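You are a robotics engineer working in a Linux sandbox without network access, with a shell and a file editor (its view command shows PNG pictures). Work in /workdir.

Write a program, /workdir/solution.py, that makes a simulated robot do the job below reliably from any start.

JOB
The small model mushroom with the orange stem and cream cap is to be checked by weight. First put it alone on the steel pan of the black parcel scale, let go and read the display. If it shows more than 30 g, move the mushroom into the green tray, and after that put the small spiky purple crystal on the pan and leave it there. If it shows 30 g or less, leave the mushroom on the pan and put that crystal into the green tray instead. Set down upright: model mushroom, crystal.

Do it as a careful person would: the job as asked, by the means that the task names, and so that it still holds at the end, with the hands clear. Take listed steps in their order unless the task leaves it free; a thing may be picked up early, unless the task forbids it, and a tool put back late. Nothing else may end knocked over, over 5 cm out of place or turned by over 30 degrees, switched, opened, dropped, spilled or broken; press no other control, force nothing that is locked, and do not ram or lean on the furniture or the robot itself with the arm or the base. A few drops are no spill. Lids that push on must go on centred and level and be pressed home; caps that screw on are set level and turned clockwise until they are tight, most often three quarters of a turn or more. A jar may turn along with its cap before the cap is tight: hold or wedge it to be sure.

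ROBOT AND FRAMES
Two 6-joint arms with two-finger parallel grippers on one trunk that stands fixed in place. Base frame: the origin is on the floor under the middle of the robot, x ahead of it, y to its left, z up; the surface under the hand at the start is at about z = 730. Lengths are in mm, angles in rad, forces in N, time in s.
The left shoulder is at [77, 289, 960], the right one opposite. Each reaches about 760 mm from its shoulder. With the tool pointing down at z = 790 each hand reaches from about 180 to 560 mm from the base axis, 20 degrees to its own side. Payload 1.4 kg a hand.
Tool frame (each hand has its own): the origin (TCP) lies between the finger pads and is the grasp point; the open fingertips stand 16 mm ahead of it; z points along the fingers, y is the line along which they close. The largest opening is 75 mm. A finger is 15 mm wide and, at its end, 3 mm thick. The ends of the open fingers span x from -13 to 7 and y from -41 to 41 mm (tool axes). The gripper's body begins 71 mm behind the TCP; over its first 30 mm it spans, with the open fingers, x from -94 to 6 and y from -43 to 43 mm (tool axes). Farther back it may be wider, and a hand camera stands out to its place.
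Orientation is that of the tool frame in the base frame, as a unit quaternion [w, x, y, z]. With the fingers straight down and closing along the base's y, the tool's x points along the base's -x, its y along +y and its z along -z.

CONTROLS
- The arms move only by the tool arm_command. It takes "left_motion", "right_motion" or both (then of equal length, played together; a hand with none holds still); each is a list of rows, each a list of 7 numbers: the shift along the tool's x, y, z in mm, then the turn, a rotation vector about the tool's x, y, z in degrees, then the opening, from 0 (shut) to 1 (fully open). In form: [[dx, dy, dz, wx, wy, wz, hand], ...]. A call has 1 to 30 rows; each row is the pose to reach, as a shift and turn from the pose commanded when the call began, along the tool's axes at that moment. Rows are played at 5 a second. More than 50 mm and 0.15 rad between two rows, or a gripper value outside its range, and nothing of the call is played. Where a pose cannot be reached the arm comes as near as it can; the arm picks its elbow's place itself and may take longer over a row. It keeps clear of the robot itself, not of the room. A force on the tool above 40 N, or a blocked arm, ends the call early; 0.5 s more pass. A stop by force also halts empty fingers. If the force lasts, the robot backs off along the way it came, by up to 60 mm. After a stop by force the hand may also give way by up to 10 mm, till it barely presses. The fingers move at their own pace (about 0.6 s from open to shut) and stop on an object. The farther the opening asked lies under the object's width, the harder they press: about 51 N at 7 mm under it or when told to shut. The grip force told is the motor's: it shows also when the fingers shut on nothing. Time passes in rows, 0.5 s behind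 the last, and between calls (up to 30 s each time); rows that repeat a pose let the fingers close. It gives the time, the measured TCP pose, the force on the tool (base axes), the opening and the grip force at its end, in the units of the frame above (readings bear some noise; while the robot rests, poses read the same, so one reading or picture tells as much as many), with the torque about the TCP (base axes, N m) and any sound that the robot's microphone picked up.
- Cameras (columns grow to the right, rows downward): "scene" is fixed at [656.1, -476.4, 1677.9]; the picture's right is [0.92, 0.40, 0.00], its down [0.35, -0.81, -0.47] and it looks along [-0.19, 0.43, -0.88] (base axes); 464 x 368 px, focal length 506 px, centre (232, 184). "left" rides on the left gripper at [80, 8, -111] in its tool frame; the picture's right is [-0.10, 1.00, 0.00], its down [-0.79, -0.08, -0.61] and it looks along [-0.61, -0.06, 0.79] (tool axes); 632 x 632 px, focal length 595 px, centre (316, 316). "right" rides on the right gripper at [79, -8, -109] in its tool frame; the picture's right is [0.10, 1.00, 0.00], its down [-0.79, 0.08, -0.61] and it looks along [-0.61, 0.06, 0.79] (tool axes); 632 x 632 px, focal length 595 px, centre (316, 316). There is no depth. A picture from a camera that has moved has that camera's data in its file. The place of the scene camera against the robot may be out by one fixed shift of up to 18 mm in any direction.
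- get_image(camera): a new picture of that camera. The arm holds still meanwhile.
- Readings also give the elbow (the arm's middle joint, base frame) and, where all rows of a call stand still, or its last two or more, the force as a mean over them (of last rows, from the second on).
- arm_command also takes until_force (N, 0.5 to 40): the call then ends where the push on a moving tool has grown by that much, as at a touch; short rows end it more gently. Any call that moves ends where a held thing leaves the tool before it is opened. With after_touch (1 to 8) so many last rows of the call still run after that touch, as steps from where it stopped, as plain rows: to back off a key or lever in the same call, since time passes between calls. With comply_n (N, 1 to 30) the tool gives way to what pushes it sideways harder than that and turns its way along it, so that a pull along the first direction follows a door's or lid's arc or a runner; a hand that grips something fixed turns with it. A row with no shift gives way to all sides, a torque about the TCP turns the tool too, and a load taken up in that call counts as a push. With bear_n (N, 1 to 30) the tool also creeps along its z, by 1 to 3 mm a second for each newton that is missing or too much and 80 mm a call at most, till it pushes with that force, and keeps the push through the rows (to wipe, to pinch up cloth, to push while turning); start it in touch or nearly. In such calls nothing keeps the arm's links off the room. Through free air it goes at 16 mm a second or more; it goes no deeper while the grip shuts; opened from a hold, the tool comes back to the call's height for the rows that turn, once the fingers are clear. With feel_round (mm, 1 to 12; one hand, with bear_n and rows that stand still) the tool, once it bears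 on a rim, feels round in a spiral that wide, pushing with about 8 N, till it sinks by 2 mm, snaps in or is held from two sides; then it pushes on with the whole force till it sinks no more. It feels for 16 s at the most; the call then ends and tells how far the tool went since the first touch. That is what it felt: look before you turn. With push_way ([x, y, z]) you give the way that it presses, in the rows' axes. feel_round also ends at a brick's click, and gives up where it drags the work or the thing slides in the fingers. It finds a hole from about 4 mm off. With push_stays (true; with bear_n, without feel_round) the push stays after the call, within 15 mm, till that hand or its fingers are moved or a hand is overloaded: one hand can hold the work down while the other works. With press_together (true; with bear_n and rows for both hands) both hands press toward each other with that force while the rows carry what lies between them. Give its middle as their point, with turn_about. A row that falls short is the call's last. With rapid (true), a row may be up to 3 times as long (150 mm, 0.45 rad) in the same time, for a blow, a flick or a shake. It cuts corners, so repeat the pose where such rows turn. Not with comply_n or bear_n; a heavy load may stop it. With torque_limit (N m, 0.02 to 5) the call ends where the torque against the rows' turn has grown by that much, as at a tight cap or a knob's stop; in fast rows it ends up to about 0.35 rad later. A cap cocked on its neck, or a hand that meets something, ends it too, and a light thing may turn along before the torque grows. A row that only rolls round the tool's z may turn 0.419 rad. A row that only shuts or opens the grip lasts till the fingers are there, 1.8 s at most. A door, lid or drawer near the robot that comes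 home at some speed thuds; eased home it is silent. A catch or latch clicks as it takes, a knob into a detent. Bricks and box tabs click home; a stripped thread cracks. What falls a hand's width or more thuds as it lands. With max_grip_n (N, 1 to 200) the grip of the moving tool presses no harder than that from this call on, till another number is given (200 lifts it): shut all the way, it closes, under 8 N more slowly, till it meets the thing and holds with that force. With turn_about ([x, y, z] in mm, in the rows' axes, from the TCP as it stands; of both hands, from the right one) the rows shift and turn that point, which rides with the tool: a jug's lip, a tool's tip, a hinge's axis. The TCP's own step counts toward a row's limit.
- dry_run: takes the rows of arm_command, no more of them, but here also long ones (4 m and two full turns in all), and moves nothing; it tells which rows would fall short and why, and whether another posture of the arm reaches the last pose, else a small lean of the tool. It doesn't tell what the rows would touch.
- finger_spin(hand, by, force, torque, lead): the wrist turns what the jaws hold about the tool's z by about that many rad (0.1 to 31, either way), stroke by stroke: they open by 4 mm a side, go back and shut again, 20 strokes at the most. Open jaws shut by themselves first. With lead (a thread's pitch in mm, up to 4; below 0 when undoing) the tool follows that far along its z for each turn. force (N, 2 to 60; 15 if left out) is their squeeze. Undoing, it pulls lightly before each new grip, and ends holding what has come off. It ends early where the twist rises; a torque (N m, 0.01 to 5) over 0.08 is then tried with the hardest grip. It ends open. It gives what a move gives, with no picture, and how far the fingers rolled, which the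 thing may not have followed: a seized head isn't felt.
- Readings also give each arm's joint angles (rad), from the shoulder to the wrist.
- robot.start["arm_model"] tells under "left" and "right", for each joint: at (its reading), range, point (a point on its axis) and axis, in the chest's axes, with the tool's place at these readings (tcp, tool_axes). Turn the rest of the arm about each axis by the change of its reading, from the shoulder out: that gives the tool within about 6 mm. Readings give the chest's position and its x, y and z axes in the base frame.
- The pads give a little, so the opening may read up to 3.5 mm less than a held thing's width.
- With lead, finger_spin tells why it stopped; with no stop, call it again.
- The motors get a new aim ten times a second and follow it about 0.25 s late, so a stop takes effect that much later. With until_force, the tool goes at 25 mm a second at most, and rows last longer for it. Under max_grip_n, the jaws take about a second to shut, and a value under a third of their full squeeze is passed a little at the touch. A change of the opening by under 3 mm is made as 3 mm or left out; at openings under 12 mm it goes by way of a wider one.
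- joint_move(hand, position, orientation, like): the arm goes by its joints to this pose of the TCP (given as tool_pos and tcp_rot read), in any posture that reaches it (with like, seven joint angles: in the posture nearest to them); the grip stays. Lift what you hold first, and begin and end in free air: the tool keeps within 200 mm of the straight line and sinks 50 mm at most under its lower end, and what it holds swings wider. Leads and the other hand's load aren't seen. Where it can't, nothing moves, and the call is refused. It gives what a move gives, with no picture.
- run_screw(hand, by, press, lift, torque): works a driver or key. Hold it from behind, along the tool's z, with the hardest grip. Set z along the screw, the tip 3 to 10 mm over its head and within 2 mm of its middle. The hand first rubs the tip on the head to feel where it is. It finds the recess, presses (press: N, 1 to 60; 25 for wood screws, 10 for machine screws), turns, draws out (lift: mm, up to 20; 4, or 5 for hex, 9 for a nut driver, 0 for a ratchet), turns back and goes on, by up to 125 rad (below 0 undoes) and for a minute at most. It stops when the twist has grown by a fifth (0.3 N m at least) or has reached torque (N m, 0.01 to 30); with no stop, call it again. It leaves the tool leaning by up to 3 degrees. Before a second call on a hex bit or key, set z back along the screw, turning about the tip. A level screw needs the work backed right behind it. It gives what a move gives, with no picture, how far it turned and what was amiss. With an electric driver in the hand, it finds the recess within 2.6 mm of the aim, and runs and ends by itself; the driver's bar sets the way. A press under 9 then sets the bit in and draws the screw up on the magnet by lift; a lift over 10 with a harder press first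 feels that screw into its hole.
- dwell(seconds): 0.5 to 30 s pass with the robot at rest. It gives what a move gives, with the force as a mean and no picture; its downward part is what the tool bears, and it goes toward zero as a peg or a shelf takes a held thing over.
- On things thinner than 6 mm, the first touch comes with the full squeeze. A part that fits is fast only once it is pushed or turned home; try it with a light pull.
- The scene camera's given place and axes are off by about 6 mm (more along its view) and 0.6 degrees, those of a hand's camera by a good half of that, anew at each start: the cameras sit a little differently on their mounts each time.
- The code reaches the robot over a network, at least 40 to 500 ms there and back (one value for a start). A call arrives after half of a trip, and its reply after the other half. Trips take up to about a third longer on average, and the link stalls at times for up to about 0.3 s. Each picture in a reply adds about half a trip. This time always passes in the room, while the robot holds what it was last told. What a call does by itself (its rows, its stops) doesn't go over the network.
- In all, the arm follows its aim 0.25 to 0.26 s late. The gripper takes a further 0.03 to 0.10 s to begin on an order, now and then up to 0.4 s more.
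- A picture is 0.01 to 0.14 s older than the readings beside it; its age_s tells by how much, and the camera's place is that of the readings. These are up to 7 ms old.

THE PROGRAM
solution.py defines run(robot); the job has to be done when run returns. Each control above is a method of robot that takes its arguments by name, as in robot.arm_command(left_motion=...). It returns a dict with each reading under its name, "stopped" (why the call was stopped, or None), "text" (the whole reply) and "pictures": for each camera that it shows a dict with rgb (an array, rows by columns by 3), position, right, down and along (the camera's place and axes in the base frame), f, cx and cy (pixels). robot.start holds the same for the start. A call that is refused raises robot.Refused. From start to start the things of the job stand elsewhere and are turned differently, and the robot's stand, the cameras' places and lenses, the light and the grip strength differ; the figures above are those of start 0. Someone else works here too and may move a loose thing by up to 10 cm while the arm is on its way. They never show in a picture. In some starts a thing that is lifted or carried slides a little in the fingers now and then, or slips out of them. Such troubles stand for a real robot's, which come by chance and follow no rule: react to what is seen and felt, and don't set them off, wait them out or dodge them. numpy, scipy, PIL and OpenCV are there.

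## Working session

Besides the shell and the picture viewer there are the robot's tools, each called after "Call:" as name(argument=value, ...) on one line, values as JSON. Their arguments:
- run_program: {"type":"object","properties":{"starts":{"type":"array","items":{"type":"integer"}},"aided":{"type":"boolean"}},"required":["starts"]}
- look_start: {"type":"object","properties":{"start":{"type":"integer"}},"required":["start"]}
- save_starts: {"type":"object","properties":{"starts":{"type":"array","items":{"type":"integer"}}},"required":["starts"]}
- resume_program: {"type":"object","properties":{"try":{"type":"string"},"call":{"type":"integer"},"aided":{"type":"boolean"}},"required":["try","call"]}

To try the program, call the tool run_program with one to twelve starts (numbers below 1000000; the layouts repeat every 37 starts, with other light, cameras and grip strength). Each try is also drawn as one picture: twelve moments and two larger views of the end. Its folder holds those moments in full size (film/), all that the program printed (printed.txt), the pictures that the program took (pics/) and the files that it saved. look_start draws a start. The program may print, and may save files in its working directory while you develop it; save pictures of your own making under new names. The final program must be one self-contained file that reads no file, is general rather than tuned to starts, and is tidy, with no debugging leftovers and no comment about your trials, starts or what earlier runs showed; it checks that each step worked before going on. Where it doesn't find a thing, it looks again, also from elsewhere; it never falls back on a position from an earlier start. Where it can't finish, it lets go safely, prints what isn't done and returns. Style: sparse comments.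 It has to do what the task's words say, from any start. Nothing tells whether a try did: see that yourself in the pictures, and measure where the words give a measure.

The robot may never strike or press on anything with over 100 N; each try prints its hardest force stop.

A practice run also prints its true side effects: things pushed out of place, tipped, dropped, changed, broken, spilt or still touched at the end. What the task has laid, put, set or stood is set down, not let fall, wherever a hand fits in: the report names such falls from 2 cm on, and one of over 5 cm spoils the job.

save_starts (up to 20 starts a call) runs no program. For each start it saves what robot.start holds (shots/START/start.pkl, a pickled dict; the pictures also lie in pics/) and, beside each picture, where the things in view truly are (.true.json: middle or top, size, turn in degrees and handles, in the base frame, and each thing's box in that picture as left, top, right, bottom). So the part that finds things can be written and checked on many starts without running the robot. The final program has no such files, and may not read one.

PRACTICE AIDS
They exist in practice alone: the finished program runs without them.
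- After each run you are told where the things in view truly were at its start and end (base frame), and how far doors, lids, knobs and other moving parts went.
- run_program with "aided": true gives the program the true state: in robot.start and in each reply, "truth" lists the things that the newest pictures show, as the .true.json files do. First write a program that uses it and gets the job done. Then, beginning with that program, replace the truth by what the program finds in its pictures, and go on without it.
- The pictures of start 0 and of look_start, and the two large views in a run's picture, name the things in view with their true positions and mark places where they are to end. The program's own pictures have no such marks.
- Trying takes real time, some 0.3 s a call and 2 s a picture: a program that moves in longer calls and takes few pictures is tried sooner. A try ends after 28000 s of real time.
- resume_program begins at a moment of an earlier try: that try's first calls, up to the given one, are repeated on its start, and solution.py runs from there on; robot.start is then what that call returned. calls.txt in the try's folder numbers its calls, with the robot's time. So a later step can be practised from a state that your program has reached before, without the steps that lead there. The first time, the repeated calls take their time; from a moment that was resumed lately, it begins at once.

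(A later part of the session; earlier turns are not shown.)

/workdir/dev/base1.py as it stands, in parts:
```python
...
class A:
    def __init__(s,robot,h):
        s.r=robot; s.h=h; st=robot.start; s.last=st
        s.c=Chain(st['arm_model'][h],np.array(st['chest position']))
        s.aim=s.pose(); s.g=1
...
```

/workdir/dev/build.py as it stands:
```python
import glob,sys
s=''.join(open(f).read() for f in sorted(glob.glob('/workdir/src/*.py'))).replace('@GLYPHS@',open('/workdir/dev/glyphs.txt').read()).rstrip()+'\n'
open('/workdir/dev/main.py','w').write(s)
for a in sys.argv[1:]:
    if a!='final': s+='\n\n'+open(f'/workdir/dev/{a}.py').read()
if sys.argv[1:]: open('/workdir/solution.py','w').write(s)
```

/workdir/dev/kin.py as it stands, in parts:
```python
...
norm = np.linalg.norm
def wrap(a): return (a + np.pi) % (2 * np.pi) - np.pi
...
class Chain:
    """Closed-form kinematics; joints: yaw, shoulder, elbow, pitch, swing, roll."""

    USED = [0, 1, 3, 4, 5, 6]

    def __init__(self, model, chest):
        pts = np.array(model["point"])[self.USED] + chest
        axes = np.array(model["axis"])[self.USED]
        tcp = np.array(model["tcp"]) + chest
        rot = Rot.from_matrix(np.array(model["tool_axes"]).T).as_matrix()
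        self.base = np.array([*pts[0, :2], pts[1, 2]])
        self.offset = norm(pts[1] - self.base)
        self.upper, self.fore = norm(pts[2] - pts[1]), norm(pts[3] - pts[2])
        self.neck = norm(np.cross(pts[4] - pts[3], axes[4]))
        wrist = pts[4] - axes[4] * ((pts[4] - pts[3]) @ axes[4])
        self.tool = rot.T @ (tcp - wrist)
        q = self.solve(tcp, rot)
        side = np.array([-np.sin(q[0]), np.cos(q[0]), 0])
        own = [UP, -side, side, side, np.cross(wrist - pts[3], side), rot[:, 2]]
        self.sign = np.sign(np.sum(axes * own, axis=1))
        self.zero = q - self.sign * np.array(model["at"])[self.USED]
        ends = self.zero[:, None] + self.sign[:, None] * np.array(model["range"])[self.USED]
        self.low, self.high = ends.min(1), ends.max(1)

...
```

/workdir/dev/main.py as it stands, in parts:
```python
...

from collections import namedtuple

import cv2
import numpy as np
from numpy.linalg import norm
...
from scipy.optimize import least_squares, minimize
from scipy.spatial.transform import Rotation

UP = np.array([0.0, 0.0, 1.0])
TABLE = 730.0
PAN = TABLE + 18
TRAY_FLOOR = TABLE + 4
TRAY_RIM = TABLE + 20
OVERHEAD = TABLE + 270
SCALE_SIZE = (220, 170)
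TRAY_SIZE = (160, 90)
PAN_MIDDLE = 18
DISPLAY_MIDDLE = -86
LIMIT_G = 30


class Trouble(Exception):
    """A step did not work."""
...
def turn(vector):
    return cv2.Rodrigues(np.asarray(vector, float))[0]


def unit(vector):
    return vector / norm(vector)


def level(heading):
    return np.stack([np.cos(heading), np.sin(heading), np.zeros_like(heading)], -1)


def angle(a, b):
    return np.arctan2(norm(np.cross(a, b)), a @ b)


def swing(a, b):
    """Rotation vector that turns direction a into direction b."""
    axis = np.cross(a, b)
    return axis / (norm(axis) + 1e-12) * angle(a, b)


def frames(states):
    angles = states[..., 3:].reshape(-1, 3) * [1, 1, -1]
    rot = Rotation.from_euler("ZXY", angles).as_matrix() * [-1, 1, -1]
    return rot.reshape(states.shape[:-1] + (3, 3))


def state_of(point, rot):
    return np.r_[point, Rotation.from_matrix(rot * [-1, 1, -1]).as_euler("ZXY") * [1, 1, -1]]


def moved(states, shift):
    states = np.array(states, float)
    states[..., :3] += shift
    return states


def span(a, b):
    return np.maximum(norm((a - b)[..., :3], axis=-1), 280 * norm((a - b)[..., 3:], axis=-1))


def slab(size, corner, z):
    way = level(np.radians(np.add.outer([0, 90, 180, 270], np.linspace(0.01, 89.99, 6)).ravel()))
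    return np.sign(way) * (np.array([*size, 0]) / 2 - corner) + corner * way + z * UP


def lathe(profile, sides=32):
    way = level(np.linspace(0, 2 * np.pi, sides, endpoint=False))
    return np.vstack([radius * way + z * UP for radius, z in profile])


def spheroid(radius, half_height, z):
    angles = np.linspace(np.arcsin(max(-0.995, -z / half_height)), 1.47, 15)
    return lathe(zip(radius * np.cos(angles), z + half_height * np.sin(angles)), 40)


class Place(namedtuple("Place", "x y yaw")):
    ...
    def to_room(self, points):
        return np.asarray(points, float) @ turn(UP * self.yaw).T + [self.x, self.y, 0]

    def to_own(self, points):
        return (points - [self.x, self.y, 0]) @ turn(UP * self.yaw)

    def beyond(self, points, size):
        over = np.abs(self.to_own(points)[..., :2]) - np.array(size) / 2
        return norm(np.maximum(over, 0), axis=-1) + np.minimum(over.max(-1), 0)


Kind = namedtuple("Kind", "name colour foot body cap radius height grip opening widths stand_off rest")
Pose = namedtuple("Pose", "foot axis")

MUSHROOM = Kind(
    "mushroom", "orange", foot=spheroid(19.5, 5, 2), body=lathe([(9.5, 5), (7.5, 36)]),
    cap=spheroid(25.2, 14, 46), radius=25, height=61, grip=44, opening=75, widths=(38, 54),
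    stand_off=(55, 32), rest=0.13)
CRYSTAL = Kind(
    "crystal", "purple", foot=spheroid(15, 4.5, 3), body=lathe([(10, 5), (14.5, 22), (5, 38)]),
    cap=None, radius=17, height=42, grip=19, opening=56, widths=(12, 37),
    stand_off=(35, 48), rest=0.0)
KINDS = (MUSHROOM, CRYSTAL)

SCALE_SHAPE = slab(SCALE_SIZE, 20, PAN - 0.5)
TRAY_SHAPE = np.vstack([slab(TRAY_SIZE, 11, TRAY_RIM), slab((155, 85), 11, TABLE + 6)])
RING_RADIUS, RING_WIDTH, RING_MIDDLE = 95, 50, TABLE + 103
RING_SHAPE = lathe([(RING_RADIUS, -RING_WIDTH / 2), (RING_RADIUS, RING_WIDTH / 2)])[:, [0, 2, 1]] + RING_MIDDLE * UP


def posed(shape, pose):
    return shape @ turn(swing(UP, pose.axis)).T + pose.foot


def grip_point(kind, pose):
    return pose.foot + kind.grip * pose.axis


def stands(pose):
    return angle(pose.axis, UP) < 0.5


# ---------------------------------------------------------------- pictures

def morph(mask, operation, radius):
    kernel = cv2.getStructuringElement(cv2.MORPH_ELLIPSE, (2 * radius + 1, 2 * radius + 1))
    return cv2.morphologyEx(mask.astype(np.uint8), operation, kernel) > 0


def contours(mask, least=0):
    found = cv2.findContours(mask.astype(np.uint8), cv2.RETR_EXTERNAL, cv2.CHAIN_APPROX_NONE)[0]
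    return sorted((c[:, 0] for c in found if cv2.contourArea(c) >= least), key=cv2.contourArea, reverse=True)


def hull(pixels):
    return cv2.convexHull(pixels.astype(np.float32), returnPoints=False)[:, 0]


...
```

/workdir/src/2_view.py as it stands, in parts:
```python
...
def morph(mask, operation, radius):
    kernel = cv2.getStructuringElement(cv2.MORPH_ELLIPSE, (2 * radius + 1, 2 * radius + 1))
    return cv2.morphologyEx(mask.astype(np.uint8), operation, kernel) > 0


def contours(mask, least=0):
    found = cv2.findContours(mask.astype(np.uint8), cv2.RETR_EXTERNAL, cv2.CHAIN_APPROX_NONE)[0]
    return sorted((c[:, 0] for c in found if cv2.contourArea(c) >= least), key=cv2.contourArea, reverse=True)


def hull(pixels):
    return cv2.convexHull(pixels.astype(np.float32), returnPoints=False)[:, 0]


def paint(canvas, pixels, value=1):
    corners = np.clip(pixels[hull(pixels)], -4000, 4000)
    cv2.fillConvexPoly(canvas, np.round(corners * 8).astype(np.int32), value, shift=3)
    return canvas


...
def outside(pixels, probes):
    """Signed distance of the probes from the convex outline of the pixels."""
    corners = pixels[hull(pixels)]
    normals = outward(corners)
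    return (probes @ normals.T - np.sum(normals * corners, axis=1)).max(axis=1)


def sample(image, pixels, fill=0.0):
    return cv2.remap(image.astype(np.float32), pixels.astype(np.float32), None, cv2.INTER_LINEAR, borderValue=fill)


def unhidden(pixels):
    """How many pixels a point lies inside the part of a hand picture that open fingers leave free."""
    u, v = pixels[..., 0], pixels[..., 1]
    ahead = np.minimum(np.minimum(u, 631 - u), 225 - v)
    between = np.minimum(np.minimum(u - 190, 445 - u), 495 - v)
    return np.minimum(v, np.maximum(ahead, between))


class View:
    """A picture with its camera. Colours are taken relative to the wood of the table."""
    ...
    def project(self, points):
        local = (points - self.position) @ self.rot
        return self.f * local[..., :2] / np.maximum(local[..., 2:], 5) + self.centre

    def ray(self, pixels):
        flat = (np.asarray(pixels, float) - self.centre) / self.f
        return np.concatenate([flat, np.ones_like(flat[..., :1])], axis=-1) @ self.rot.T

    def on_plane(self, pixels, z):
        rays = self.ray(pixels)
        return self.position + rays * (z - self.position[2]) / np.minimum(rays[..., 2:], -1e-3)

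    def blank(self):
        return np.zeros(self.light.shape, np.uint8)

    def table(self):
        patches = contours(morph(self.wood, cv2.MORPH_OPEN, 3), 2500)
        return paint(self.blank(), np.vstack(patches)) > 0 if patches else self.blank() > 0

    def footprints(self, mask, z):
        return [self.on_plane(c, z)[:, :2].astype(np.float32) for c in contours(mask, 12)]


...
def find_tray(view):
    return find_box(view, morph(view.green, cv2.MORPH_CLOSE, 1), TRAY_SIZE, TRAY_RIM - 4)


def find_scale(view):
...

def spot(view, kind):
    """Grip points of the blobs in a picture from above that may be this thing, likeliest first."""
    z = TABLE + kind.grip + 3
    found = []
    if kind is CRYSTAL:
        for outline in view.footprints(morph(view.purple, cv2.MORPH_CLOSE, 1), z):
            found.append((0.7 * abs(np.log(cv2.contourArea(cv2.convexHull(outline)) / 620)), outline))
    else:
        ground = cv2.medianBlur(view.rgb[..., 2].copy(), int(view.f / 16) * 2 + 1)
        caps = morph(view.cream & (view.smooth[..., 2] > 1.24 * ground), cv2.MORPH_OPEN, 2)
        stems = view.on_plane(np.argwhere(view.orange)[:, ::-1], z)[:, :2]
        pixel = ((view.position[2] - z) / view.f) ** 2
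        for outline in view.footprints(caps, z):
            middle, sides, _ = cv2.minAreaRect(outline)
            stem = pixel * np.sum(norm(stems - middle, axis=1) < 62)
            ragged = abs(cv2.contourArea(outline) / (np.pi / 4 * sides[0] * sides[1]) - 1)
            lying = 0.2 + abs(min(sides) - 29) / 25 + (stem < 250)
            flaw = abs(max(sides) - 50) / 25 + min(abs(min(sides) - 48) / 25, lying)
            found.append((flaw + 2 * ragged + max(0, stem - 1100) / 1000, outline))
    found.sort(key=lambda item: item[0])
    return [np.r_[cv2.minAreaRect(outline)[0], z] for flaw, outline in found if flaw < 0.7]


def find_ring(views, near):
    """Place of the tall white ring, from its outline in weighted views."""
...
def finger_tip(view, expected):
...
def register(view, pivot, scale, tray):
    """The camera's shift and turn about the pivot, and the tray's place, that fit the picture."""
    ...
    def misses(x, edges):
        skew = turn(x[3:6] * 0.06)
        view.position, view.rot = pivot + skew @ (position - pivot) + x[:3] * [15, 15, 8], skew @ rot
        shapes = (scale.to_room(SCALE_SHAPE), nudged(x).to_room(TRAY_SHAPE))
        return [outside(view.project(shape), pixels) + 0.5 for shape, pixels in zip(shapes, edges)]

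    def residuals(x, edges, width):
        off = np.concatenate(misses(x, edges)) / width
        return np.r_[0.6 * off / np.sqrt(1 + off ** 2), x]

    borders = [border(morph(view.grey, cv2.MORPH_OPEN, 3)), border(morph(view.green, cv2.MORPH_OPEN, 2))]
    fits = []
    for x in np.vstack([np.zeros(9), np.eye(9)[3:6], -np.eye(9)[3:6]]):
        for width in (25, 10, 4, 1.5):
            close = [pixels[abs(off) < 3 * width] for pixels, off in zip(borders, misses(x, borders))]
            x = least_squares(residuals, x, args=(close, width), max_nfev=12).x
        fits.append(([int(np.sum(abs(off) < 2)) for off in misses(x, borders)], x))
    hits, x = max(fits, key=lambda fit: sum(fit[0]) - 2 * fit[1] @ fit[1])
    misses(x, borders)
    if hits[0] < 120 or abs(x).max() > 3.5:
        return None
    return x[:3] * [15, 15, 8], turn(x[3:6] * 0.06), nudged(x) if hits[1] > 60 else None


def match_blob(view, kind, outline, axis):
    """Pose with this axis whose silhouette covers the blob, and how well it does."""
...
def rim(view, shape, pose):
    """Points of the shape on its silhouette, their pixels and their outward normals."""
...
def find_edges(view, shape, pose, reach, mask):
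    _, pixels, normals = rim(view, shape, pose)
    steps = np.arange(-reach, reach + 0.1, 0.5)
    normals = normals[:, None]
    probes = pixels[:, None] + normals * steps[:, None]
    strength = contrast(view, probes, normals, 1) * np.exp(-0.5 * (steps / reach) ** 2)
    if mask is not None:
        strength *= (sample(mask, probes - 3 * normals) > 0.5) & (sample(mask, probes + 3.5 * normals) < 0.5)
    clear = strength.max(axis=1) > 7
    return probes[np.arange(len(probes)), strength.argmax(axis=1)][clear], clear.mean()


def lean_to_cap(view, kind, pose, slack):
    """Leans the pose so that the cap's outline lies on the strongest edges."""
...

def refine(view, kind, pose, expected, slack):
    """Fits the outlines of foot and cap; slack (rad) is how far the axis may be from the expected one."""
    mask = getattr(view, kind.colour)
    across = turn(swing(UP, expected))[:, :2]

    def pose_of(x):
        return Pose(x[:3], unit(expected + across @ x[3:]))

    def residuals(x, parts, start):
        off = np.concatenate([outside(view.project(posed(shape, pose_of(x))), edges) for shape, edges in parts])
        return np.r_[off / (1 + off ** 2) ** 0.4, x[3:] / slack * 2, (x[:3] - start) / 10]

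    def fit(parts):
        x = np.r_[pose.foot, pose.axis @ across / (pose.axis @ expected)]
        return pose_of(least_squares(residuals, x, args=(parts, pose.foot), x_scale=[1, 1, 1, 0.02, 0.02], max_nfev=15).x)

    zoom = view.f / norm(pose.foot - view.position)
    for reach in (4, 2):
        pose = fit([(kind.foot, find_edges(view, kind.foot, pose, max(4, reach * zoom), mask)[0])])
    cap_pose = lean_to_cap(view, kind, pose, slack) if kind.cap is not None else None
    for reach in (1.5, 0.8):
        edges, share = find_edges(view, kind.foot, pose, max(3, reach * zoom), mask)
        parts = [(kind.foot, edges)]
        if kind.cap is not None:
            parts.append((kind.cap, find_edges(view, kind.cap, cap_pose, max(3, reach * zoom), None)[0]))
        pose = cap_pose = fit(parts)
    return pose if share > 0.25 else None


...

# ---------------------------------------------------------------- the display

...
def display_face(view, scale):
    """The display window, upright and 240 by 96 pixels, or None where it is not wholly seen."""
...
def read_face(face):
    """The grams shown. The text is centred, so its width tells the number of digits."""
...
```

View /workdir/view/a.png

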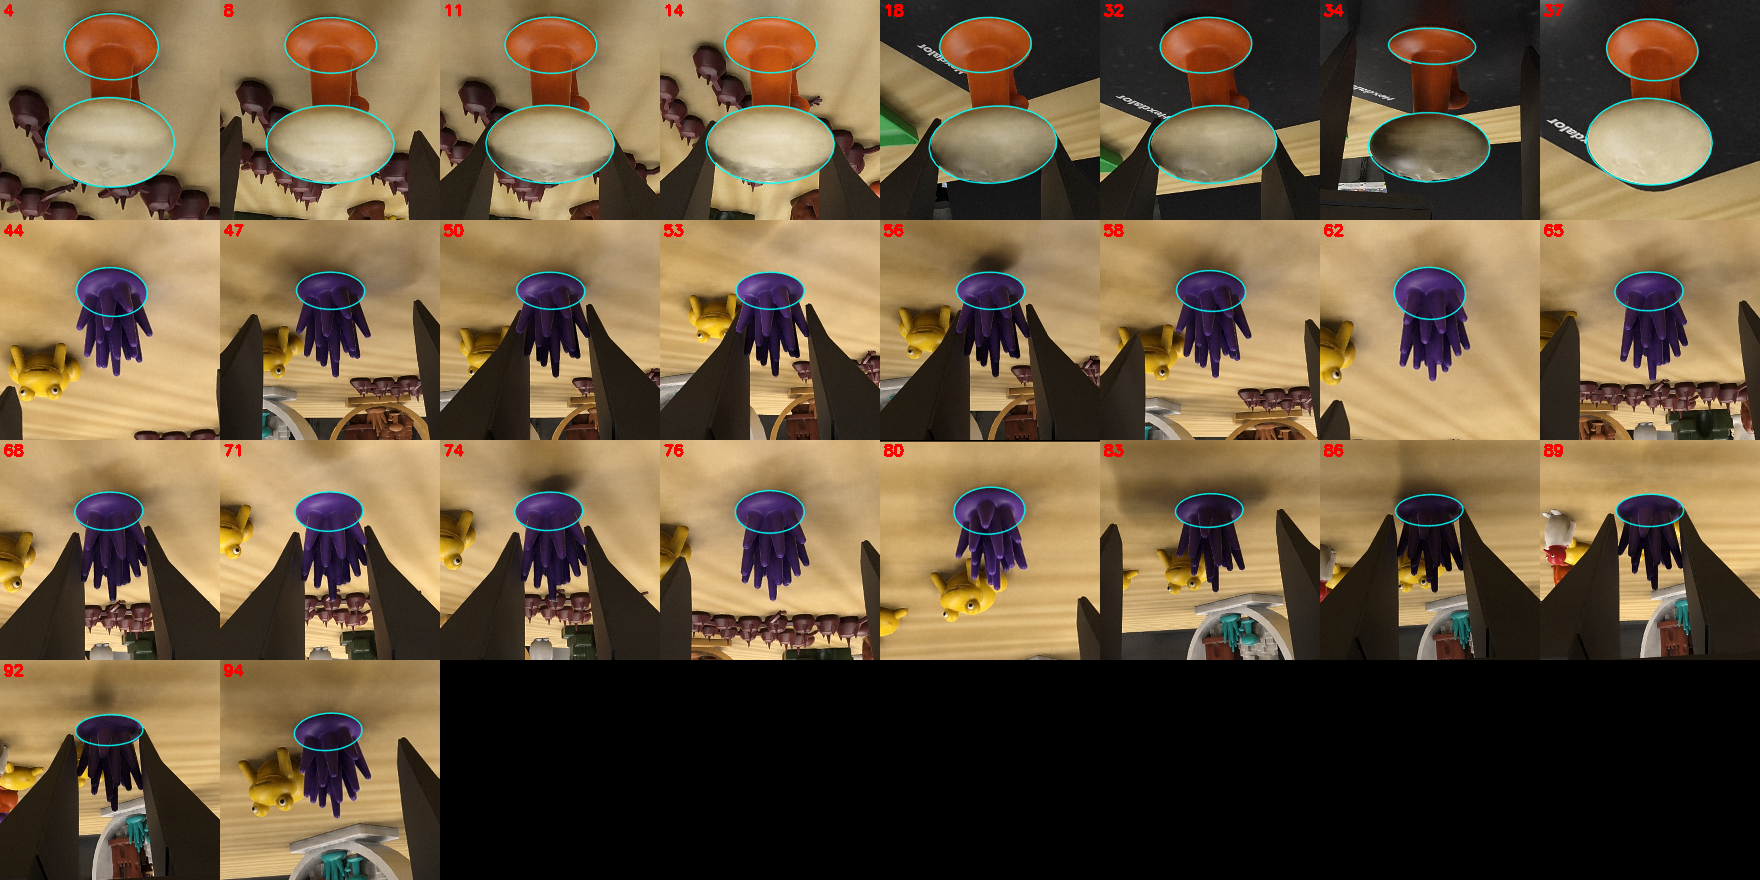

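```bash
cd /workdir && python3 - <<'E'
import re
p='src/1_base.py'; s=open(p).read()
a=s.index('Kind = namedtuple'); b=s.index('SCALE_SHAPE =')
s=s[:a]+'''Pose = namedtuple("Pose", "foot axis")


@dataclass(eq=False)
class Kind:
    """A thing's shape round its own axis, and how it is gripped."""

    name: str
    colour: str
    foot: np.ndarray
    body: np.ndarray
    cap: np.ndarray
    radius: float
    height: float
    lying_slope: float
    grip: float
    opening: float
    widths: tuple
    slant: float


MUSHROOM = Kind(
    "mushroom", "orange", foot=spheroid(19.5, 5, 2), body=lathe([(9.5, 5), (7.5, 36)]), cap=spheroid(25.2, 14, 46),
    radius=25, height=61, lying_slope=0.13, grip=45, opening=75, widths=(30, 56), slant=0.35)
CRYSTAL = Kind(
    "crystal", "purple", foot=spheroid(15.6, 4.5, 3), body=lathe([(10, 5), (15, 22), (5, 39)]), cap=None,
    radius=17, height=42, lying_slope=0.0, grip=22, opening=54, widths=(8, 39), slant=0.0)

'''+s[b:]
s=s.replace('from collections import namedtuple\n','from collections import namedtuple\nfrom dataclasses import dataclass\nfrom itertools import product\n')
s=s.replace('from scipy.spatial.transform','from scipy.sparse.csgraph import dijkstra\nfrom scipy.spatial.transform')
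s=s.replace('OVERHEAD = TABLE + 270\n','OVERHEAD = TABLE + 280\nCARRY = TABLE + 42\nOPEN = 75.0\n')
s=s.replace('''def stands(pose):
    return angle(pose.axis, UP) < 0.5
''','''def stands(pose):
    return angle(pose.axis, UP) < 0.6


def lying_axes(kind, count):
    return level(np.arange(count) * 2 * np.pi / count) * np.cos(kind.lying_slope) + np.sin(kind.lying_slope) * UP


def resting(kind, point, axis):
    """The pose with this axis on a surface, at a point of it."""
    return Pose(point + UP * kind.foot[:, 0].max() * norm(axis[:2]), axis)


def stand_off(kind, states):
    """States above and behind these grips, with the fingers over the thing's top and all of it in view."""
    rise = kind.height - kind.grip + 30
    back = rise * np.tan(np.clip(states[..., 5:] + kind.slant, -0.3, 1.08))
    return moved(states, rise * UP - back * level(states[..., 3]))
''')
s=s.replace('''def unit(vector):''','''def wrap(angles):
    return (angles + np.pi) % (2 * np.pi) - np.pi


def excess(value, limit, step):
    return (np.maximum(value - limit, 0) / step) ** 2


def unit(vector):''')
open(p,'w').write(s)

p='src/2_view.py'; s=open(p).read()
s=s.replace('''    return probes[np.arange(len(probes)), strength.argmax(axis=1)][clear], clear.mean()''','''    return probes[np.arange(len(probes)), strength.argmax(axis=1)][clear]''')
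a=s.index('def refine('); b=s.index('# ---------------------------------------------------------------- the display')
s=s[:a]+'''def support(view, shape, pose, edges, tolerance):
    """The share of the shape's outline that has an edge on it."""
    _, pixels, _ = rim(view, shape, pose)
    return np.sum(abs(outside(pixels, edges)) < tolerance) / len(pixels)


def refine(view, kind, pose, slack):
    """Fits the outlines of foot and cap, and tells how well they fit. The axis may change by about slack (rad)."""
    mask, expected = getattr(view, kind.colour), pose.axis
    across = turn(swing(UP, expected))[:, :2]

    def pose_of(x):
        return Pose(x[:3], unit(expected + across @ x[3:]))

    def residuals(x, parts, start):
        off = np.concatenate([outside(view.project(posed(shape, pose_of(x))), edges) for shape, edges in parts])
        return np.r_[off / (1 + off ** 2) ** 0.4, x[3:] / slack * 2, (x[:3] - start) / 10]

    def fit(parts, start):
        x = np.r_[start.foot, start.axis @ across / (start.axis @ expected)]
        scales = [1, 1, 1, 0.02, 0.02]
        return pose_of(least_squares(residuals, x, args=(parts, start.foot), x_scale=scales, max_nfev=15).x)

    zoom = view.f / norm(pose.foot - view.position)
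    for reach in (4, 2):
        pose = fit([(kind.foot, find_edges(view, kind.foot, pose, max(4, reach * zoom), mask))], pose)
    cap_pose = lean_to_cap(view, kind, pose, slack) if kind.cap is not None else None
    for reach in (1.5, 0.8):
        parts = [(kind.foot, find_edges(view, kind.foot, pose, max(3, reach * zoom), mask))]
        if kind.cap is not None:
            parts.append((kind.cap, find_edges(view, kind.cap, cap_pose, max(3, reach * zoom), None)))
        pose = cap_pose = fit(parts, pose)
    return np.mean([support(view, shape, pose, edges, 0.5 + 0.25 * zoom) for shape, edges in parts]), pose


def sightings(view, kind, axes, slack):
    """Poses of all that looks like this thing in a hand picture; the first of the axes is the expected one."""
    found = []
    for outline in contours(morph(getattr(view, kind.colour), cv2.MORPH_CLOSE, 2), 150)[:5]:
        if kind.cap is None:
            outline = outline[hull(outline)]
        expected, *others = [match_blob(view, kind, outline, axis) for axis in axes]
        others.sort(key=lambda match: -match[0])
        fits = []
        for rank, (overlap, pose) in enumerate([expected] + others[:3]):
            if overlap > 0.5:
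                quality, pose = refine(view, kind, pose, 0.25 if rank else slack)
                if quality > kind.least_fit:
                    fits.append((quality + overlap - (0.12 if rank else 0), pose))
        if fits:
            found.append(max(fits, key=lambda fit: fit[0])[1])
    return found


'''+s[b:]
open(p,'w').write(s)
p='src/1_base.py'; s=open(p).read()
s=s.replace('    lying_slope: float\n','    lying_slope: float\n    least_fit: float\n').replace('lying_slope=0.13,','lying_slope=0.13, least_fit=0.55,').replace('lying_slope=0.0,','lying_slope=0.0, least_fit=0.33,')
open(p,'w').write(s)
E
python3 dev/build.py; cat > dev/e5.py <<'E'
import sys,pickle,glob,json,time; sys.path.insert(0,'dev')
from main import *
np.set_printoptions(precision=2,suppress=True,linewidth=170)
items=[]
for s in (2,7,12,15):
    L=pickle.load(open(f'runs/005_start{s}/log.pkl','rb')); T={t['name']:t for t in L[0]['r']['truth']}
    for e in L:
        if e['kind']=='img' and e['h']!='scene': T={**T,**{t['name']:t for t in e['truth']}}; items.append((e['pic'],T))
L=pickle.load(open('runs/004_start6/log.pkl','rb')); T={}
for e in L:
    T={**T,**{t['name']:t for t in e.get('truth') or []}}
    items+=[(p,T) for h,p in (e.get('pictures') or {}).items() if h!='scene']
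O={}
for pic,T in items:
    v=View(pic)
    for k,n in ((MUSHROOM,'model mushroom'),(CRYSTAL,'model crystal')):
        for outline in contours(morph(getattr(v,k.colour), cv2.MORPH_CLOSE, 2), 150)[:5]:
            if k.cap is None: outline=outline[hull(outline)]
            e,*o=[match_blob(v,k,outline,a) for a in [UP,*lying_axes(k,12)]]; o.sort(key=lambda m:-m[0])
            q,p=refine(v,k,e[1],0.05) if e[0]>0.3 else (0,e[1]); ql=max([(refine(v,k,m[1],.25)[0]+m[0],m[0]) for m in o[:3] if m[0]>.5],default=(0,0))
            c=np.array(T[n]['centre']); true=angle(c-v.position,v.ray(outline.mean(0)))<0.12+20/norm(c-v.position) and norm(p.foot-c)<90
            vis=unhidden(v.project(posed(lathe([(k.radius,0),(k.radius,k.height)]),p))).min()>-10
            O.setdefault((k.name,('vis' if vis else 'part') if true else 'false'),[]).append([e[0],q,ql[1],ql[0]-ql[1],e[0]+q-ql[0]])
for k,a in sorted(O.items()): print(k,len(a)); print(np.percentile(a,[0,10,50,90,100],axis=0).T)
print([(t['name'],t['size']) for t in L[0]['truth']])
E
time python3 dev/e5.py
```

```text
('crystal', 'false') 21
[[ 0.45  0.55  0.75  0.84  0.86]
 [ 0.16  0.2   0.35  0.6   0.6 ]
 [ 0.    0.53  0.79  0.83  0.89]
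 [ 0.    0.39  0.52  0.65  0.66]
 [-0.44 -0.28 -0.16  0.09  0.65]]
('crystal', 'part') 32
[[ 0.69  0.88  0.9   0.93  0.95]
 [ 0.15  0.47  0.59  0.72  0.73]
 [ 0.76  0.82  0.86  0.91  0.93]
 [ 0.27  0.39  0.6   0.72  0.74]
 [-0.24 -0.11  0.05  0.2   0.38]]
('crystal', 'vis') 31
[[ 0.88  0.88  0.9   0.94  0.95]
 [ 0.48  0.57  0.66  0.71  0.73]
 [ 0.76  0.8   0.84  0.9   0.92]
 [ 0.26  0.28  0.43  0.78  0.83]
 [-0.22 -0.13  0.33  0.47  0.5 ]]
('mushroom', 'false') 185
[[ 0.16  0.28  0.43  0.63  0.75]
 [ 0.    0.    0.22  0.36  0.53]
 [ 0.    0.    0.57  0.72  0.9 ]
 [ 0.    0.    0.3   0.41  0.58]
 [-0.64 -0.38 -0.14  0.55  0.93]]
('mushroom', 'part') 9
[[ 0.74  0.75  0.82  0.9   0.95]
 [ 0.24  0.26  0.47  0.7   0.72]
 [ 0.62  0.64  0.75  0.81  0.83]
 [ 0.19  0.25  0.33  0.42  0.43]
 [-0.06 -0.04  0.18  0.53  0.54]]
('mushroom', 'vis') 37
[[ 0.64  0.7   0.82  0.91  0.95]
 [ 0.32  0.51  0.67  0.78  0.82]
 [ 0.53  0.66  0.72  0.82  0.87]
 [ 0.21  0.34  0.42  0.54  0.7 ]
 [-0.16  0.12  0.29  0.47  0.78]]Traceback (most recent call last):
  File "/workdir/dev/e5.py", line 25, in <module>
    print([(t['name'],t['size']) for t in L[0]['truth']])
                      ~^^^^^^^^
KeyError: 'size'

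real	1m59.326s
user	1m57.836s
sys	0m2.906s
```

```bash
cd /workdir && python3 - <<'E'
p='src/1_base.py'; s=open(p).read()
s=s.replace('    least_fit: float\n','').replace(' least_fit=0.55,','').replace(' least_fit=0.33,','')
s=s.replace('''    slant: float

''','''    slant: float

    def envelope(self, pose, spare=0.0):
        return posed(lathe([(self.radius + spare, -spare), (self.radius + spare, self.height + spare)], 8), pose)

''')
open(p,'w').write(s)
p='src/2_view.py'; s=open(p).read()
a=s.index('def sightings('); b=s.index('# ---------------------------------------------------------------- the display')
s=s[:a]+'''def sightings(view, kind, expected, within, slack, other_axes):
    """Poses of all that looks like this thing within reach of the expected pose in a hand picture."""
    def scored(overlap, pose, freedom):
        quality, pose = refine(view, kind, pose, freedom) if overlap > 0.55 else (0.0, pose)
        return overlap + quality, pose

    found = []
    for outline in contours(morph(getattr(view, kind.colour), cv2.MORPH_CLOSE, 2), 150)[:8]:
        if norm(np.cross(unit(view.ray(outline.mean(axis=0))), expected.foot - view.position)) > within + 25:
            continue
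        if kind.cap is None:
            outline = outline[hull(outline)]
        fits = [scored(*match_blob(view, kind, outline, expected.axis), slack)]
        if fits[0][0] < 1.38:
            matches = sorted((match_blob(view, kind, outline, axis) for axis in other_axes), key=lambda m: -m[0])
            fits += [(score - 0.15, pose) for score, pose in (scored(*match, 0.25) for match in matches[:3])]
        score, pose = max(fits, key=lambda fit: fit[0])
        if score > 1.12:
            found.append(pose)
    return found


'''+s[b:]
s=s.replace('''    def footprints(self, mask, z):''','''    def covered(self, shapes):
        canvas = self.blank()
        for shape in shapes:
            paint(canvas, self.project(shape))
        return canvas > 0

    def footprints(self, mask, z):''')
s=s.replace('''    misses(x, borders)
    if hits[0]''','''    view.position, view.rot = position, rot
    if hits[0]''')
open(p,'w').write(s.rstrip()+'\n\n\n')
p='src/1_base.py'; s=open(p).read(); open(p,'w').write(s.rstrip()+'\n\n\n')
E
cat > src/3_arm.py <<'E'
# ---------------------------------------------------------------- the room

class Room:
    """Where things stand, and what it costs to come near them."""

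    CELL = 4
    GRID = np.moveaxis(np.mgrid[150:1000:CELL, -700:500:CELL, TABLE + 20:TABLE + 21], 0, -1)[:, :, 0]

    def __init__(self):
        self.scale = self.tray = self.ring = None
        self.poses = {}
        self.layers = []
        self.unknown_below = TABLE + 210

    def shapes(self, spare):
        things = [kind.envelope(pose, spare) for kind, pose in self.poses.items()]
        return [self.scale.to_room(SCALE_SHAPE), self.tray.to_room(TRAY_SHAPE)] + things

    def map_clutter(self, views):
        """Maps the other things on the table; each cell is judged by the first view that shows it."""
        taken = np.zeros(self.GRID.shape[:2], bool)
        for view in reversed(views):
            bulk = view.blank()
            cv2.fillPoly(bulk, contours(view.grey, (70 * view.f / (view.position[2] - TABLE)) ** 2), 1)
            hidden = morph(view.covered(self.shapes(6)) | (bulk > 0) | ~view.table(), cv2.MORPH_DILATE, 3)
            pixels = view.project(self.GRID)
            shown = sample(~hidden, pixels) > 0.5
            taken[shown] = sample(morph(~view.wood & ~hidden, cv2.MORPH_OPEN, 1), pixels)[shown] > 0.5
        taken = morph(taken, cv2.MORPH_OPEN, 1)
        bulky = morph(morph(taken, cv2.MORPH_CLOSE, 2), cv2.MORPH_OPEN, 7)
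        self.layers = [(self.CELL * ndimage.distance_transform_edt(~cells), TABLE + height)
                       for cells, height in ((taken, 42), (bulky, 90)) if cells.any()]

    def surface(self, point):
        if self.scale.beyond(point, SCALE_SIZE) < 0:
            return PAN
        return TRAY_FLOOR if self.tray.beyond(point, TRAY_SIZE) < 0 else TABLE

    def under(self, point):
        return np.r_[point[:2], self.surface(point)]

    def holds(self, goal, pose):
        if goal == "pan":
            return self.scale.beyond(pose.foot - PAN_MIDDLE * level(self.scale.yaw), PAN_SIZE) < -18
        return self.tray.beyond(pose.foot, TRAY_SIZE) < -12

    def spots(self, goal):
        """Points to set a thing down on, each with a cost."""
        if goal == "pan":
            return [(self.scale.to_room([PAN_MIDDLE + x, y, PAN]), np.hypot(x, y) / 50)
                    for x, y in product((-25, 0, 25), repeat=2)]
        return [(self.tray.to_room([x, 0, TRAY_FLOOR]), (x / 25) ** 2) for x in (-40, -30, -15, 0, 15, 30, 40)]

    def risk(self, centres, radii, skip=None):
        """Cost of a body of spheres being here; skip is the thing being handled."""
        def above(flat, top):
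            rise = centres[..., 2] - top
            return np.hypot(np.maximum(flat, 0), np.maximum(rise, 0)) + np.minimum(np.maximum(flat, rise), 0)

        wall = abs(self.tray.beyond(centres, TRAY_SIZE) + 2) - 2
        gaps = [(centres[..., 2] - self.unknown_below, 7, 4),
                (above(self.scale.beyond(centres, SCALE_SIZE), PAN), 9, 4),
                (above(wall, TRAY_RIM), 12, 6),
                (above(centres[..., 0] - TRUNK_FRONT, TRUNK_TOP), 15, 10)]
        cells = np.moveaxis((centres - self.GRID[0, 0])[..., :2] / self.CELL, -1, 0)
        for distances, top in self.layers:
            gaps.append((above(ndimage.map_coordinates(distances, cells, order=1, mode="nearest"), top), 18, 9))
        for kind, pose in self.poses.items():
            if kind is not skip:
                middle = pose.foot + pose.axis * kind.height / 2
                flat = norm((centres - middle)[..., :2], axis=-1) - kind.radius * (1 if stands(pose) else 1.5)
                gaps.append((above(flat, middle[2] + kind.height / 2), 24, 6))
        if self.ring is not None:
            own = self.ring.to_own(centres)
            radial = np.hypot(own[..., 0], np.maximum(own[..., 2] - RING_MIDDLE, 0)) - RING_RADIUS
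            gaps.append((above(abs(own[..., 1]) - RING_WIDTH / 2 - 5, centres[..., 2] - radial), 35, 10))
        return sum(excess((radii - gap).max(axis=-1), -wanted, step) for gap, wanted, step in gaps)


# ---------------------------------------------------------------- the arms

class Chain:
    """Closed-form kinematics; joints: yaw, shoulder, elbow, pitch, swing, roll."""

    USED = [0, 1, 3, 4, 5, 6]

    def __init__(self, model, chest):
        points = np.array(model["point"])[self.USED] + chest
        axes = np.array(model["axis"])[self.USED]
        tcp = np.array(model["tcp"]) + chest
        rot = Rotation.from_matrix(np.array(model["tool_axes"]).T).as_matrix()
        wrist = points[4] - axes[4] * ((points[4] - points[3]) @ axes[4])
        self.base = np.r_[points[0, :2], points[1, 2]]
        self.offset = norm(points[1] - self.base)
        self.lengths = norm(np.diff([*points[1:4], wrist], axis=0), axis=1)
        self.tool = (tcp - wrist) @ rot
        q = self.solve(tcp, rot)
        side = level(q[0] + np.pi / 2)
        sign = np.sign(np.sum(axes * [UP, -side, side, side, np.cross(wrist - points[3], side), rot[:, 2]], axis=1))
        travel = (np.array(model["range"]) - np.array(model["at"])[:, None])[self.USED]
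        self.low, self.high = np.sort(q[:, None] + sign[:, None] * travel).T

    def solve(self, point, rot):
        """Joint angles for tool poses; the elbow's is negative where a pose is out of reach."""
        upper, fore, neck = self.lengths
        wrist = point - rot @ self.tool - self.base
        yaw = np.arctan2(wrist[..., 1], wrist[..., 0])
        out, along = level(yaw), rot[..., 2]
        sideways = np.arcsin(np.clip(np.sum(along * level(yaw + np.pi / 2), -1), -1, 1))
        dip = np.arctan2(np.sum(along * out, -1), -along[..., 2]) - np.pi / 2
        r = np.sum(wrist * out, -1) - self.offset - neck * np.cos(dip)
        h = wrist[..., 2] - neck * np.sin(dip)
        c = (r ** 2 + h ** 2 - upper ** 2 - fore ** 2) / (2 * upper * fore)
        elbow = np.arccos(np.clip(c, -1, 1)) - np.arccosh(np.maximum(c, 1))
        shoulder = np.arctan2(h, r) + np.arctan2(fore * np.sin(elbow), upper + fore * np.cos(elbow))
        back = np.sin(dip)[..., None] * out - np.cos(dip)[..., None] * UP
        roll = np.arctan2(-np.sum(rot[..., 1] * back, -1), np.sum(rot[..., 0] * back, -1))
        return np.stack([yaw, shoulder, elbow, shoulder - elbow - dip, sideways, roll], -1)

    def links(self, q):
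        """Places of the elbow and the two wrist joints."""
        slopes = np.cumsum(q[..., 1:4] * [1, -1, -1], -1)[..., None]
        out = level(q[..., :1])
        steps = (np.cos(slopes) * out + np.sin(slopes) * UP) * self.lengths[:, None]
        return self.base + self.offset * out + np.cumsum(steps, -2)

    def pose(self, q):
        turns = [q[0], np.pi / 2 - q[1] + q[2] + q[3], -q[4]]
        rot = Rotation.from_euler("ZYX", turns).as_matrix() @ turn(q[5] * UP)
        return self.links(q)[2] + rot @ self.tool, rot


class Arm:
    """One arm with its gripper and camera. States are in the room's frame, readings in the robot's."""

    FRICTION_LAG = np.array([3, 11, 8, 5, 6, 5]) / 1000
    BODY = [[x, y, -86, 22] for x in (-14, -44, -74) for y in (-38, 0, 38)] + [[-44, 0, -125, 42], [-44, 0, -186, 62]]
    FINGER = np.array([[-3, 2, 9, 7], [-5, 4, -6, 9], [-12, 6, -27, 13], [-24, 6, -52, 18]])

    def __init__(self, robot, side, room):
        self.robot, self.side, self.room = robot, side, room
        self.chain = Chain(robot.start["arm_model"][side], np.array(robot.start["chest position"]))
        self.shift, self.skew = np.zeros(3), np.eye(3)
        self.opening = OPEN
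        self.load = None
        self.take_readings(robot.start)
        self.reset_aim()
        self.view = View(robot.start["pictures"][side])
        self.eye, self.eye_rot = (self.view.position - self.point) @ self.rot, self.rot.T @ self.view.rot
        self.eye_errors = []
        self.check_mount(self.view)
        outward_heading = np.sign(self.chain.base[1]) * 0.75
        self.home = np.r_[(self.chain.base + 290 * level(outward_heading))[:2], OVERHEAD, outward_heading, 0, 0.35]

    def take_readings(self, reply):
        self.point = np.array(reply[f"{self.side}_tool_pos"], float)
        self.rot = Rotation.from_quat(np.roll(reply[f"{self.side}_tcp_rot"], -1)).as_matrix()
        self.width = reply[f"{self.side}_grip_width"]

    def reset_aim(self):
        self.aim = (self.point, self.rot)
        self.way = np.zeros(6)

    @property
    def state(self):
        return state_of(self.point + self.shift, self.skew @ self.rot)

    def joints(self, states):
        return self.chain.solve(states[..., :3] - self.shift, self.skew.T @ frames(states))

    def bearing(self, point):
        return np.arctan2(*(point - self.chain.base)[1::-1])

    # Moving

    def command(self, aims, **options):
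        for first in range(0, len(aims), 30):
            point, rot = self.aim
            batch = aims[first:first + 30]
            rows = [np.r_[(p - point) @ rot, Rotation.from_matrix(rot.T @ r).as_rotvec(degrees=True),
                          self.opening / OPEN].tolist() for p, r in batch]
            try:
                reply = self.robot.arm_command(**{f"{self.side}_motion": rows}, **options)
            except self.robot.Refused as refusal:
                raise Trouble(f"a move of the {self.side} arm was refused: {refusal}") from None
            self.aim = batch[-1]
            self.take_readings(reply)
            if reply["stopped"] or norm(self.aim[0] - self.point) > 45:
                self.reset_aim()
                raise Trouble(f"the {self.side} arm stopped: {reply['stopped'] or 'it fell short'}")

    def follow(self, waypoints, pace):
        """Moves through the states at pace mm a row, leading each joint by the lag that friction gives it."""
        path = [self.state]
        for goal in waypoints:
            path += list(np.linspace(path[-1], goal, int(span(path[-1], goal) / pace) + 2)[1:])
        reached, *targets = self.joints(np.array(path))
        aimed = self.chain.solve(*self.aim)
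        lead, aims = aimed - reached, [self.aim]
        for target in targets:
            step = target - reached
            way = np.where(abs(step) > 0.0012, np.sign(step), self.way)
            reversed_lead = way * np.clip(0.8 * abs(lead), 0.6 * self.FRICTION_LAG, 2 * self.FRICTION_LAG)
            lead = np.where(way == self.way, lead, reversed_lead)
            lead += (0.85 * way * self.FRICTION_LAG - lead) * min(1, 2 * abs(step).max())
            reached, self.way = np.where(abs(step) > 0.0012, target, reached), way
            (p0, r0), (p1, r1) = aims[-1], self.chain.pose(target + lead)
            parts = int(max(norm(p1 - p0) / 46, Rotation.from_matrix(r0.T @ r1).magnitude() / 0.14)) + 1
            aims += [self.chain.pose(q) for q in np.linspace(aimed, target + lead, parts + 1)[1:]]
            aimed = target + lead
        self.command(aims[1:])

    def settle(self, goal, tolerance):
        for _ in range(4):
            if span(self.state, goal) < tolerance:
                break
            self.follow([goal], 12)

    def nudge(self, rise):
        self.command([(self.aim[0] + rise * UP, self.aim[1])])

    def grip(self, opening):
        self.opening = opening
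        self.command([self.aim] * 3, max_grip_n=GRIP_N)

    def touch_down(self, lowest):
        """Lowers the hand in small steps until it stops following, then takes the pressure off."""
        stalled = 0.0
        while stalled < 7:
            height = self.state[2]
            if height < lowest:
                raise Trouble("nothing was felt under the load")
            self.nudge(-3)
            sunk = height - self.state[2]
            stalled = stalled + 3 - sunk if sunk < 2 else 0.0
        self.nudge(stalled)

    # Planning

    def cost(self, states, skip=None, opening=None):
        """How near these states come to the joints' limits and to the things in the room."""
        q = self.joints(states)
        finger = self.FINGER + [0, (opening or self.width) / 2, 0, 0]
        camera = self.eye - 10 * self.eye_rot[:, 2]
        spheres = [self.BODY, finger, finger * [1, -1, 1, 1], [[*camera, 27], [50, 0, -125, 15], [20, 0, -130, 15]]]
        if self.load is not None:
            skip, held = self.load
            spheres.append(np.insert(skip.envelope(held, -7), 3, 7, axis=1))
        spheres = np.vstack(spheres)
        hand = states[..., None, :3] + spheres[:, :3] @ np.swapaxes(frames(states), -1, -2)
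        links = self.chain.links(q)
        forearm = np.linspace(links[..., 0, :], links[..., 1, :], 5, axis=-2) + self.shift
        risk = self.room.risk(np.concatenate([hand, forearm], -2), np.r_[spheres[:, 3], [48] * 5], skip)
        margin = np.minimum(q - self.chain.low, self.chain.high - q).min(axis=-1)
        stretch = excess(-q[..., 2], -0.8, 0.3) + excess(-q[..., 2], -0.3, 0.05)
        return risk + stretch + excess(-margin, -0.2, 0.04) + 0.2 * np.sum(q[..., 4:] ** 2, axis=-1)

    def route(self, goal):
        """Two states on the way to the goal that keep the path clear and a load low."""
        start, rng = self.state, np.random.default_rng(0)

        def judge(vias):
            corners = np.concatenate([[[start]] * len(vias), vias, [[goal]] * len(vias)], axis=1)
            states = np.linspace(corners[:, :-1], corners[:, 1:], 16, axis=2)
            costs = self.cost(states)
            height = 0
            if self.load is not None:
                height = excess(states[..., 2] + frames(states)[..., 2, :] @ self.load[1].foot, CARRY, 20)
            lengths = span(corners[:, :-1], corners[:, 1:])
            return np.sum((1 + costs + height).mean(axis=2) * lengths, axis=1), costs

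        straight = np.linspace(start, goal, 4)[1:3]
        vias = [straight] + [moved([start, goal], rise * UP) for rise in (30, 70, 140)]
        vias = np.array(vias + [moved([start, goal], np.outer(OVERHEAD - np.array([start[2], goal[2]]), UP))])
        for spread in (90, 70, 50, 30, 20, 10):
            scatter = spread * np.array([1, 1, 0.5, 0.005, 0, 0.001]) * rng.normal(size=(50, 2, 6))
            vias = np.concatenate([vias, vias[rng.integers(len(vias), size=50)] + scatter])
            vias = vias[np.argsort(judge(vias)[0])[:5]]
        costs = judge(vias[:1])[1].ravel()
        if costs.max() > max(costs[0], costs[-1]) + 12:
            raise Trouble(f"the {self.side} arm has no clear way")
        return [*vias[0], goal]

    def travel(self, goal):
        if span(self.state, goal) > 10:
            self.follow(self.route(goal), 36 if self.load is None else 20)

    def viewpoints(self, points, distance, elevation):
        """States from which the camera sees the points; the best come first and differ from each other."""
        middle = points.mean(axis=0)
        ranges = np.arange(-1.2, 1.3, 0.3), np.arange(-0.3, 0.7, 0.15), (0.85, 1, 1.2, 1.5, 1.9), (-0.38, -0.27, -0.1, 0.08)
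        heading, tilt, stretch, row = np.array(list(product(*ranges))).T
        states = np.zeros((len(tilt), 6))
        states[:, 3], states[:, 5] = self.bearing(middle) + heading, tilt
        rot = frames(states)
        sight = np.einsum("nij,nj->ni", rot @ self.eye_rot, np.c_[0 * row, np.sin(row), np.cos(row)])
        eyes = middle - distance * stretch[:, None] * sight
        states[:, :3] = eyes - rot @ self.eye
        local = (points - eyes[:, None]) @ rot @ self.eye_rot
        pixels = self.view.f * local[..., :2] / np.maximum(local[..., 2:], 5) + self.view.centre
        hidden = np.clip((35 - unhidden(pixels)) / 60, 0, 1).mean(axis=1)
        costs = self.cost(states)
        flaws = 14 * hidden + 3 * abs(stretch - 1) + ((np.arcsin(-sight[:, 2]) - elevation) / 0.2) ** 2
        chosen = []
        for i in np.argsort(3 * costs + flaws):
            if len(chosen) < 4 and costs[i] < 3 and all(span(states[i], other) > 90 for other in chosen):
                chosen.append(states[i])
        return chosen

    # Seeing

    def check_mount(self, view):
        """Measures where the camera sits on the hand from the tips of the open fingers."""
        tips = np.array([[5.5, -38.5, 15.4], [5.5, 38.5, 15.4]]) @ self.rot.T + self.point
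        pixels = [finger_tip(view, pixel) for pixel in view.project(tips)]
        if self.width > OPEN - 1.5 and all(pixel is not None for pixel in pixels):
            rays = view.ray(pixels)
            depths = np.linalg.lstsq((rays * [[1], [-1]]).T, tips[0] - tips[1], rcond=None)[0]
            error = ((tips - rays * depths[:, None]).mean(axis=0) - view.position) @ self.rot
            if norm(error) < 12:
                self.eye_errors.append(error)

    def look(self):
        view = View(self.robot.get_image(camera=self.side)["pictures"][self.side], self.view.reference)
        self.rot = view.rot @ self.eye_rot.T
        self.point = view.position - self.rot @ self.eye
        self.check_mount(view)
        self.view = view
        return self.placed_view()

    def placed_view(self):
        eye = self.eye + (np.median(self.eye_errors, axis=0) if self.eye_errors else 0)
        self.view.position = self.point + self.shift + self.skew @ self.rot @ eye
        self.view.rot = self.skew @ self.rot @ self.eye_rot
        return self.view


E
cat > src/4_job.py <<'E'
# ---------------------------------------------------------------- choosing grips

LEANS = np.radians(np.arange(-60, 126, 5))
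Move = namedtuple("Move", "arm pick drop target")


def grips(arm, kind, pose):
    """For each lean of the fingers against the thing's axis: the cost and state of the best grip."""
    point = grip_point(kind, pose)
    if stands(pose):
        headings, offsets = arm.bearing(point) + np.radians(np.arange(-100, 101, 12.5)), 0
    else:
        headings = wrap(np.arctan2(pose.axis[1], pose.axis[0]) + np.array([0, np.pi]))
        offsets = angle(pose.axis, UP) * np.array([-1, 1])
    states = np.zeros((len(LEANS), len(headings), 6))
    states[..., :3], states[..., 3], states[..., 5] = point, headings, LEANS[:, None] + offsets
    usable = (states[..., 5] > -0.85) & (states[..., 5] < 1.06)
    tried = states[usable]
    costs = np.full(usable.shape, np.inf)
    costs[usable] = (arm.cost(tried, kind, kind.opening) + 0.5 * arm.cost(stand_off(kind, tried), kind, kind.opening)
                     + ((tried[:, 5] - 0.45) / 0.6) ** 2)
    return costs.min(axis=1), states[np.arange(len(LEANS)), costs.argmin(axis=1)]


def cheapest_move(arms, kind, poses, end_costs):
    """Cost and first move of the cheapest series of moves from the first pose to one with a finite end cost."""
    options = [[grips(arm, kind, pose) for arm in arms] for pose in poses]
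    costs = np.array([[cost for cost, _ in row] for row in options])
    pairs = costs[:, None] + costs[None, :]
    reached, previous = dijkstra(pairs.min(axis=(2, 3)) + REGRIP_COST, indices=0, return_predecessors=True)
    step = np.argmin(reached + end_costs)
    total = reached[step] + end_costs[step]
    if not np.isfinite(total):
        return total, None
    while previous[step] != 0:
        step = previous[step]
    side, lean = np.unravel_index(pairs[0, step].argmin(), costs.shape[1:])
    return total, Move(arms[side], options[0][side][1][lean], options[step][side][1][lean], poses[step])


def plan(arms, room, kind, spots):
    """The next move toward one of the spots, by way of free places on the table where one grip won't do."""
    poses = [room.poses[kind]] + [Pose(point, UP) for point, _ in spots]
    end_costs = [np.inf] + [cost for _, cost in spots]
    total, move = cheapest_move(arms, kind, poses, end_costs)
    if total > 2.5 * REGRIP_COST:
        points = room.scale.to_room([[x, y, TABLE] for x in range(-70, 200, 30) for y in range(-330, 160, 30)])
        points = points[room.risk((points + 45 * UP)[:, None], 38, kind) < 0.3]
        points = points[(room.scale.beyond(points, SCALE_SIZE) > 45) & (room.tray.beyond(points, TRAY_SIZE) > 45)]
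        points = points[np.argsort(norm(points[:, :2], axis=1))]
        stops = [Pose(point, UP) for point in points[:30]]
        if not stands(poses[0]):
            stops += [resting(kind, point, axis) for point in points[:12] for axis in lying_axes(kind, 12)]
        total, move = cheapest_move(arms, kind, poses + stops, end_costs + [np.inf] * len(stops))
    if total > 90:
        raise Trouble(f"there is no safe way to move the {kind.name}")
    return move


# ---------------------------------------------------------------- the job

class Job:
    def __init__(self, robot):
        self.robot = robot
        self.room = Room()
        self.arms = [Arm(robot, side, self.room) for side in ("left", "right")]
        self.overviews = []
        self.to_do = ["weighing the mushroom", "putting the mushroom and the crystal where the weight says"]

    def scene(self):
        return View(self.robot.get_image(camera="scene")["pictures"]["scene"])

    def park(self, but=None):
        for arm in self.arms:
            if arm is not but and span(arm.state, arm.home) > 60:
                arm.travel(arm.home)

    def go(self, arm, state):
        self.park(but=arm)
        arm.travel(state)

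    def looks(self, arms, points, distance, elevation, each=4):
        """Pictures of the points from one place after another."""
        for arm in arms:
            for state in arm.viewpoints(points, distance, elevation)[:each]:
                self.go(arm, state)
                yield arm, arm.look()

    def nearest_first(self, point):
        return sorted(self.arms, key=lambda arm: norm(arm.chain.base - point) + 0.5 * norm(arm.point - point))

    # Finding things

    def survey(self):
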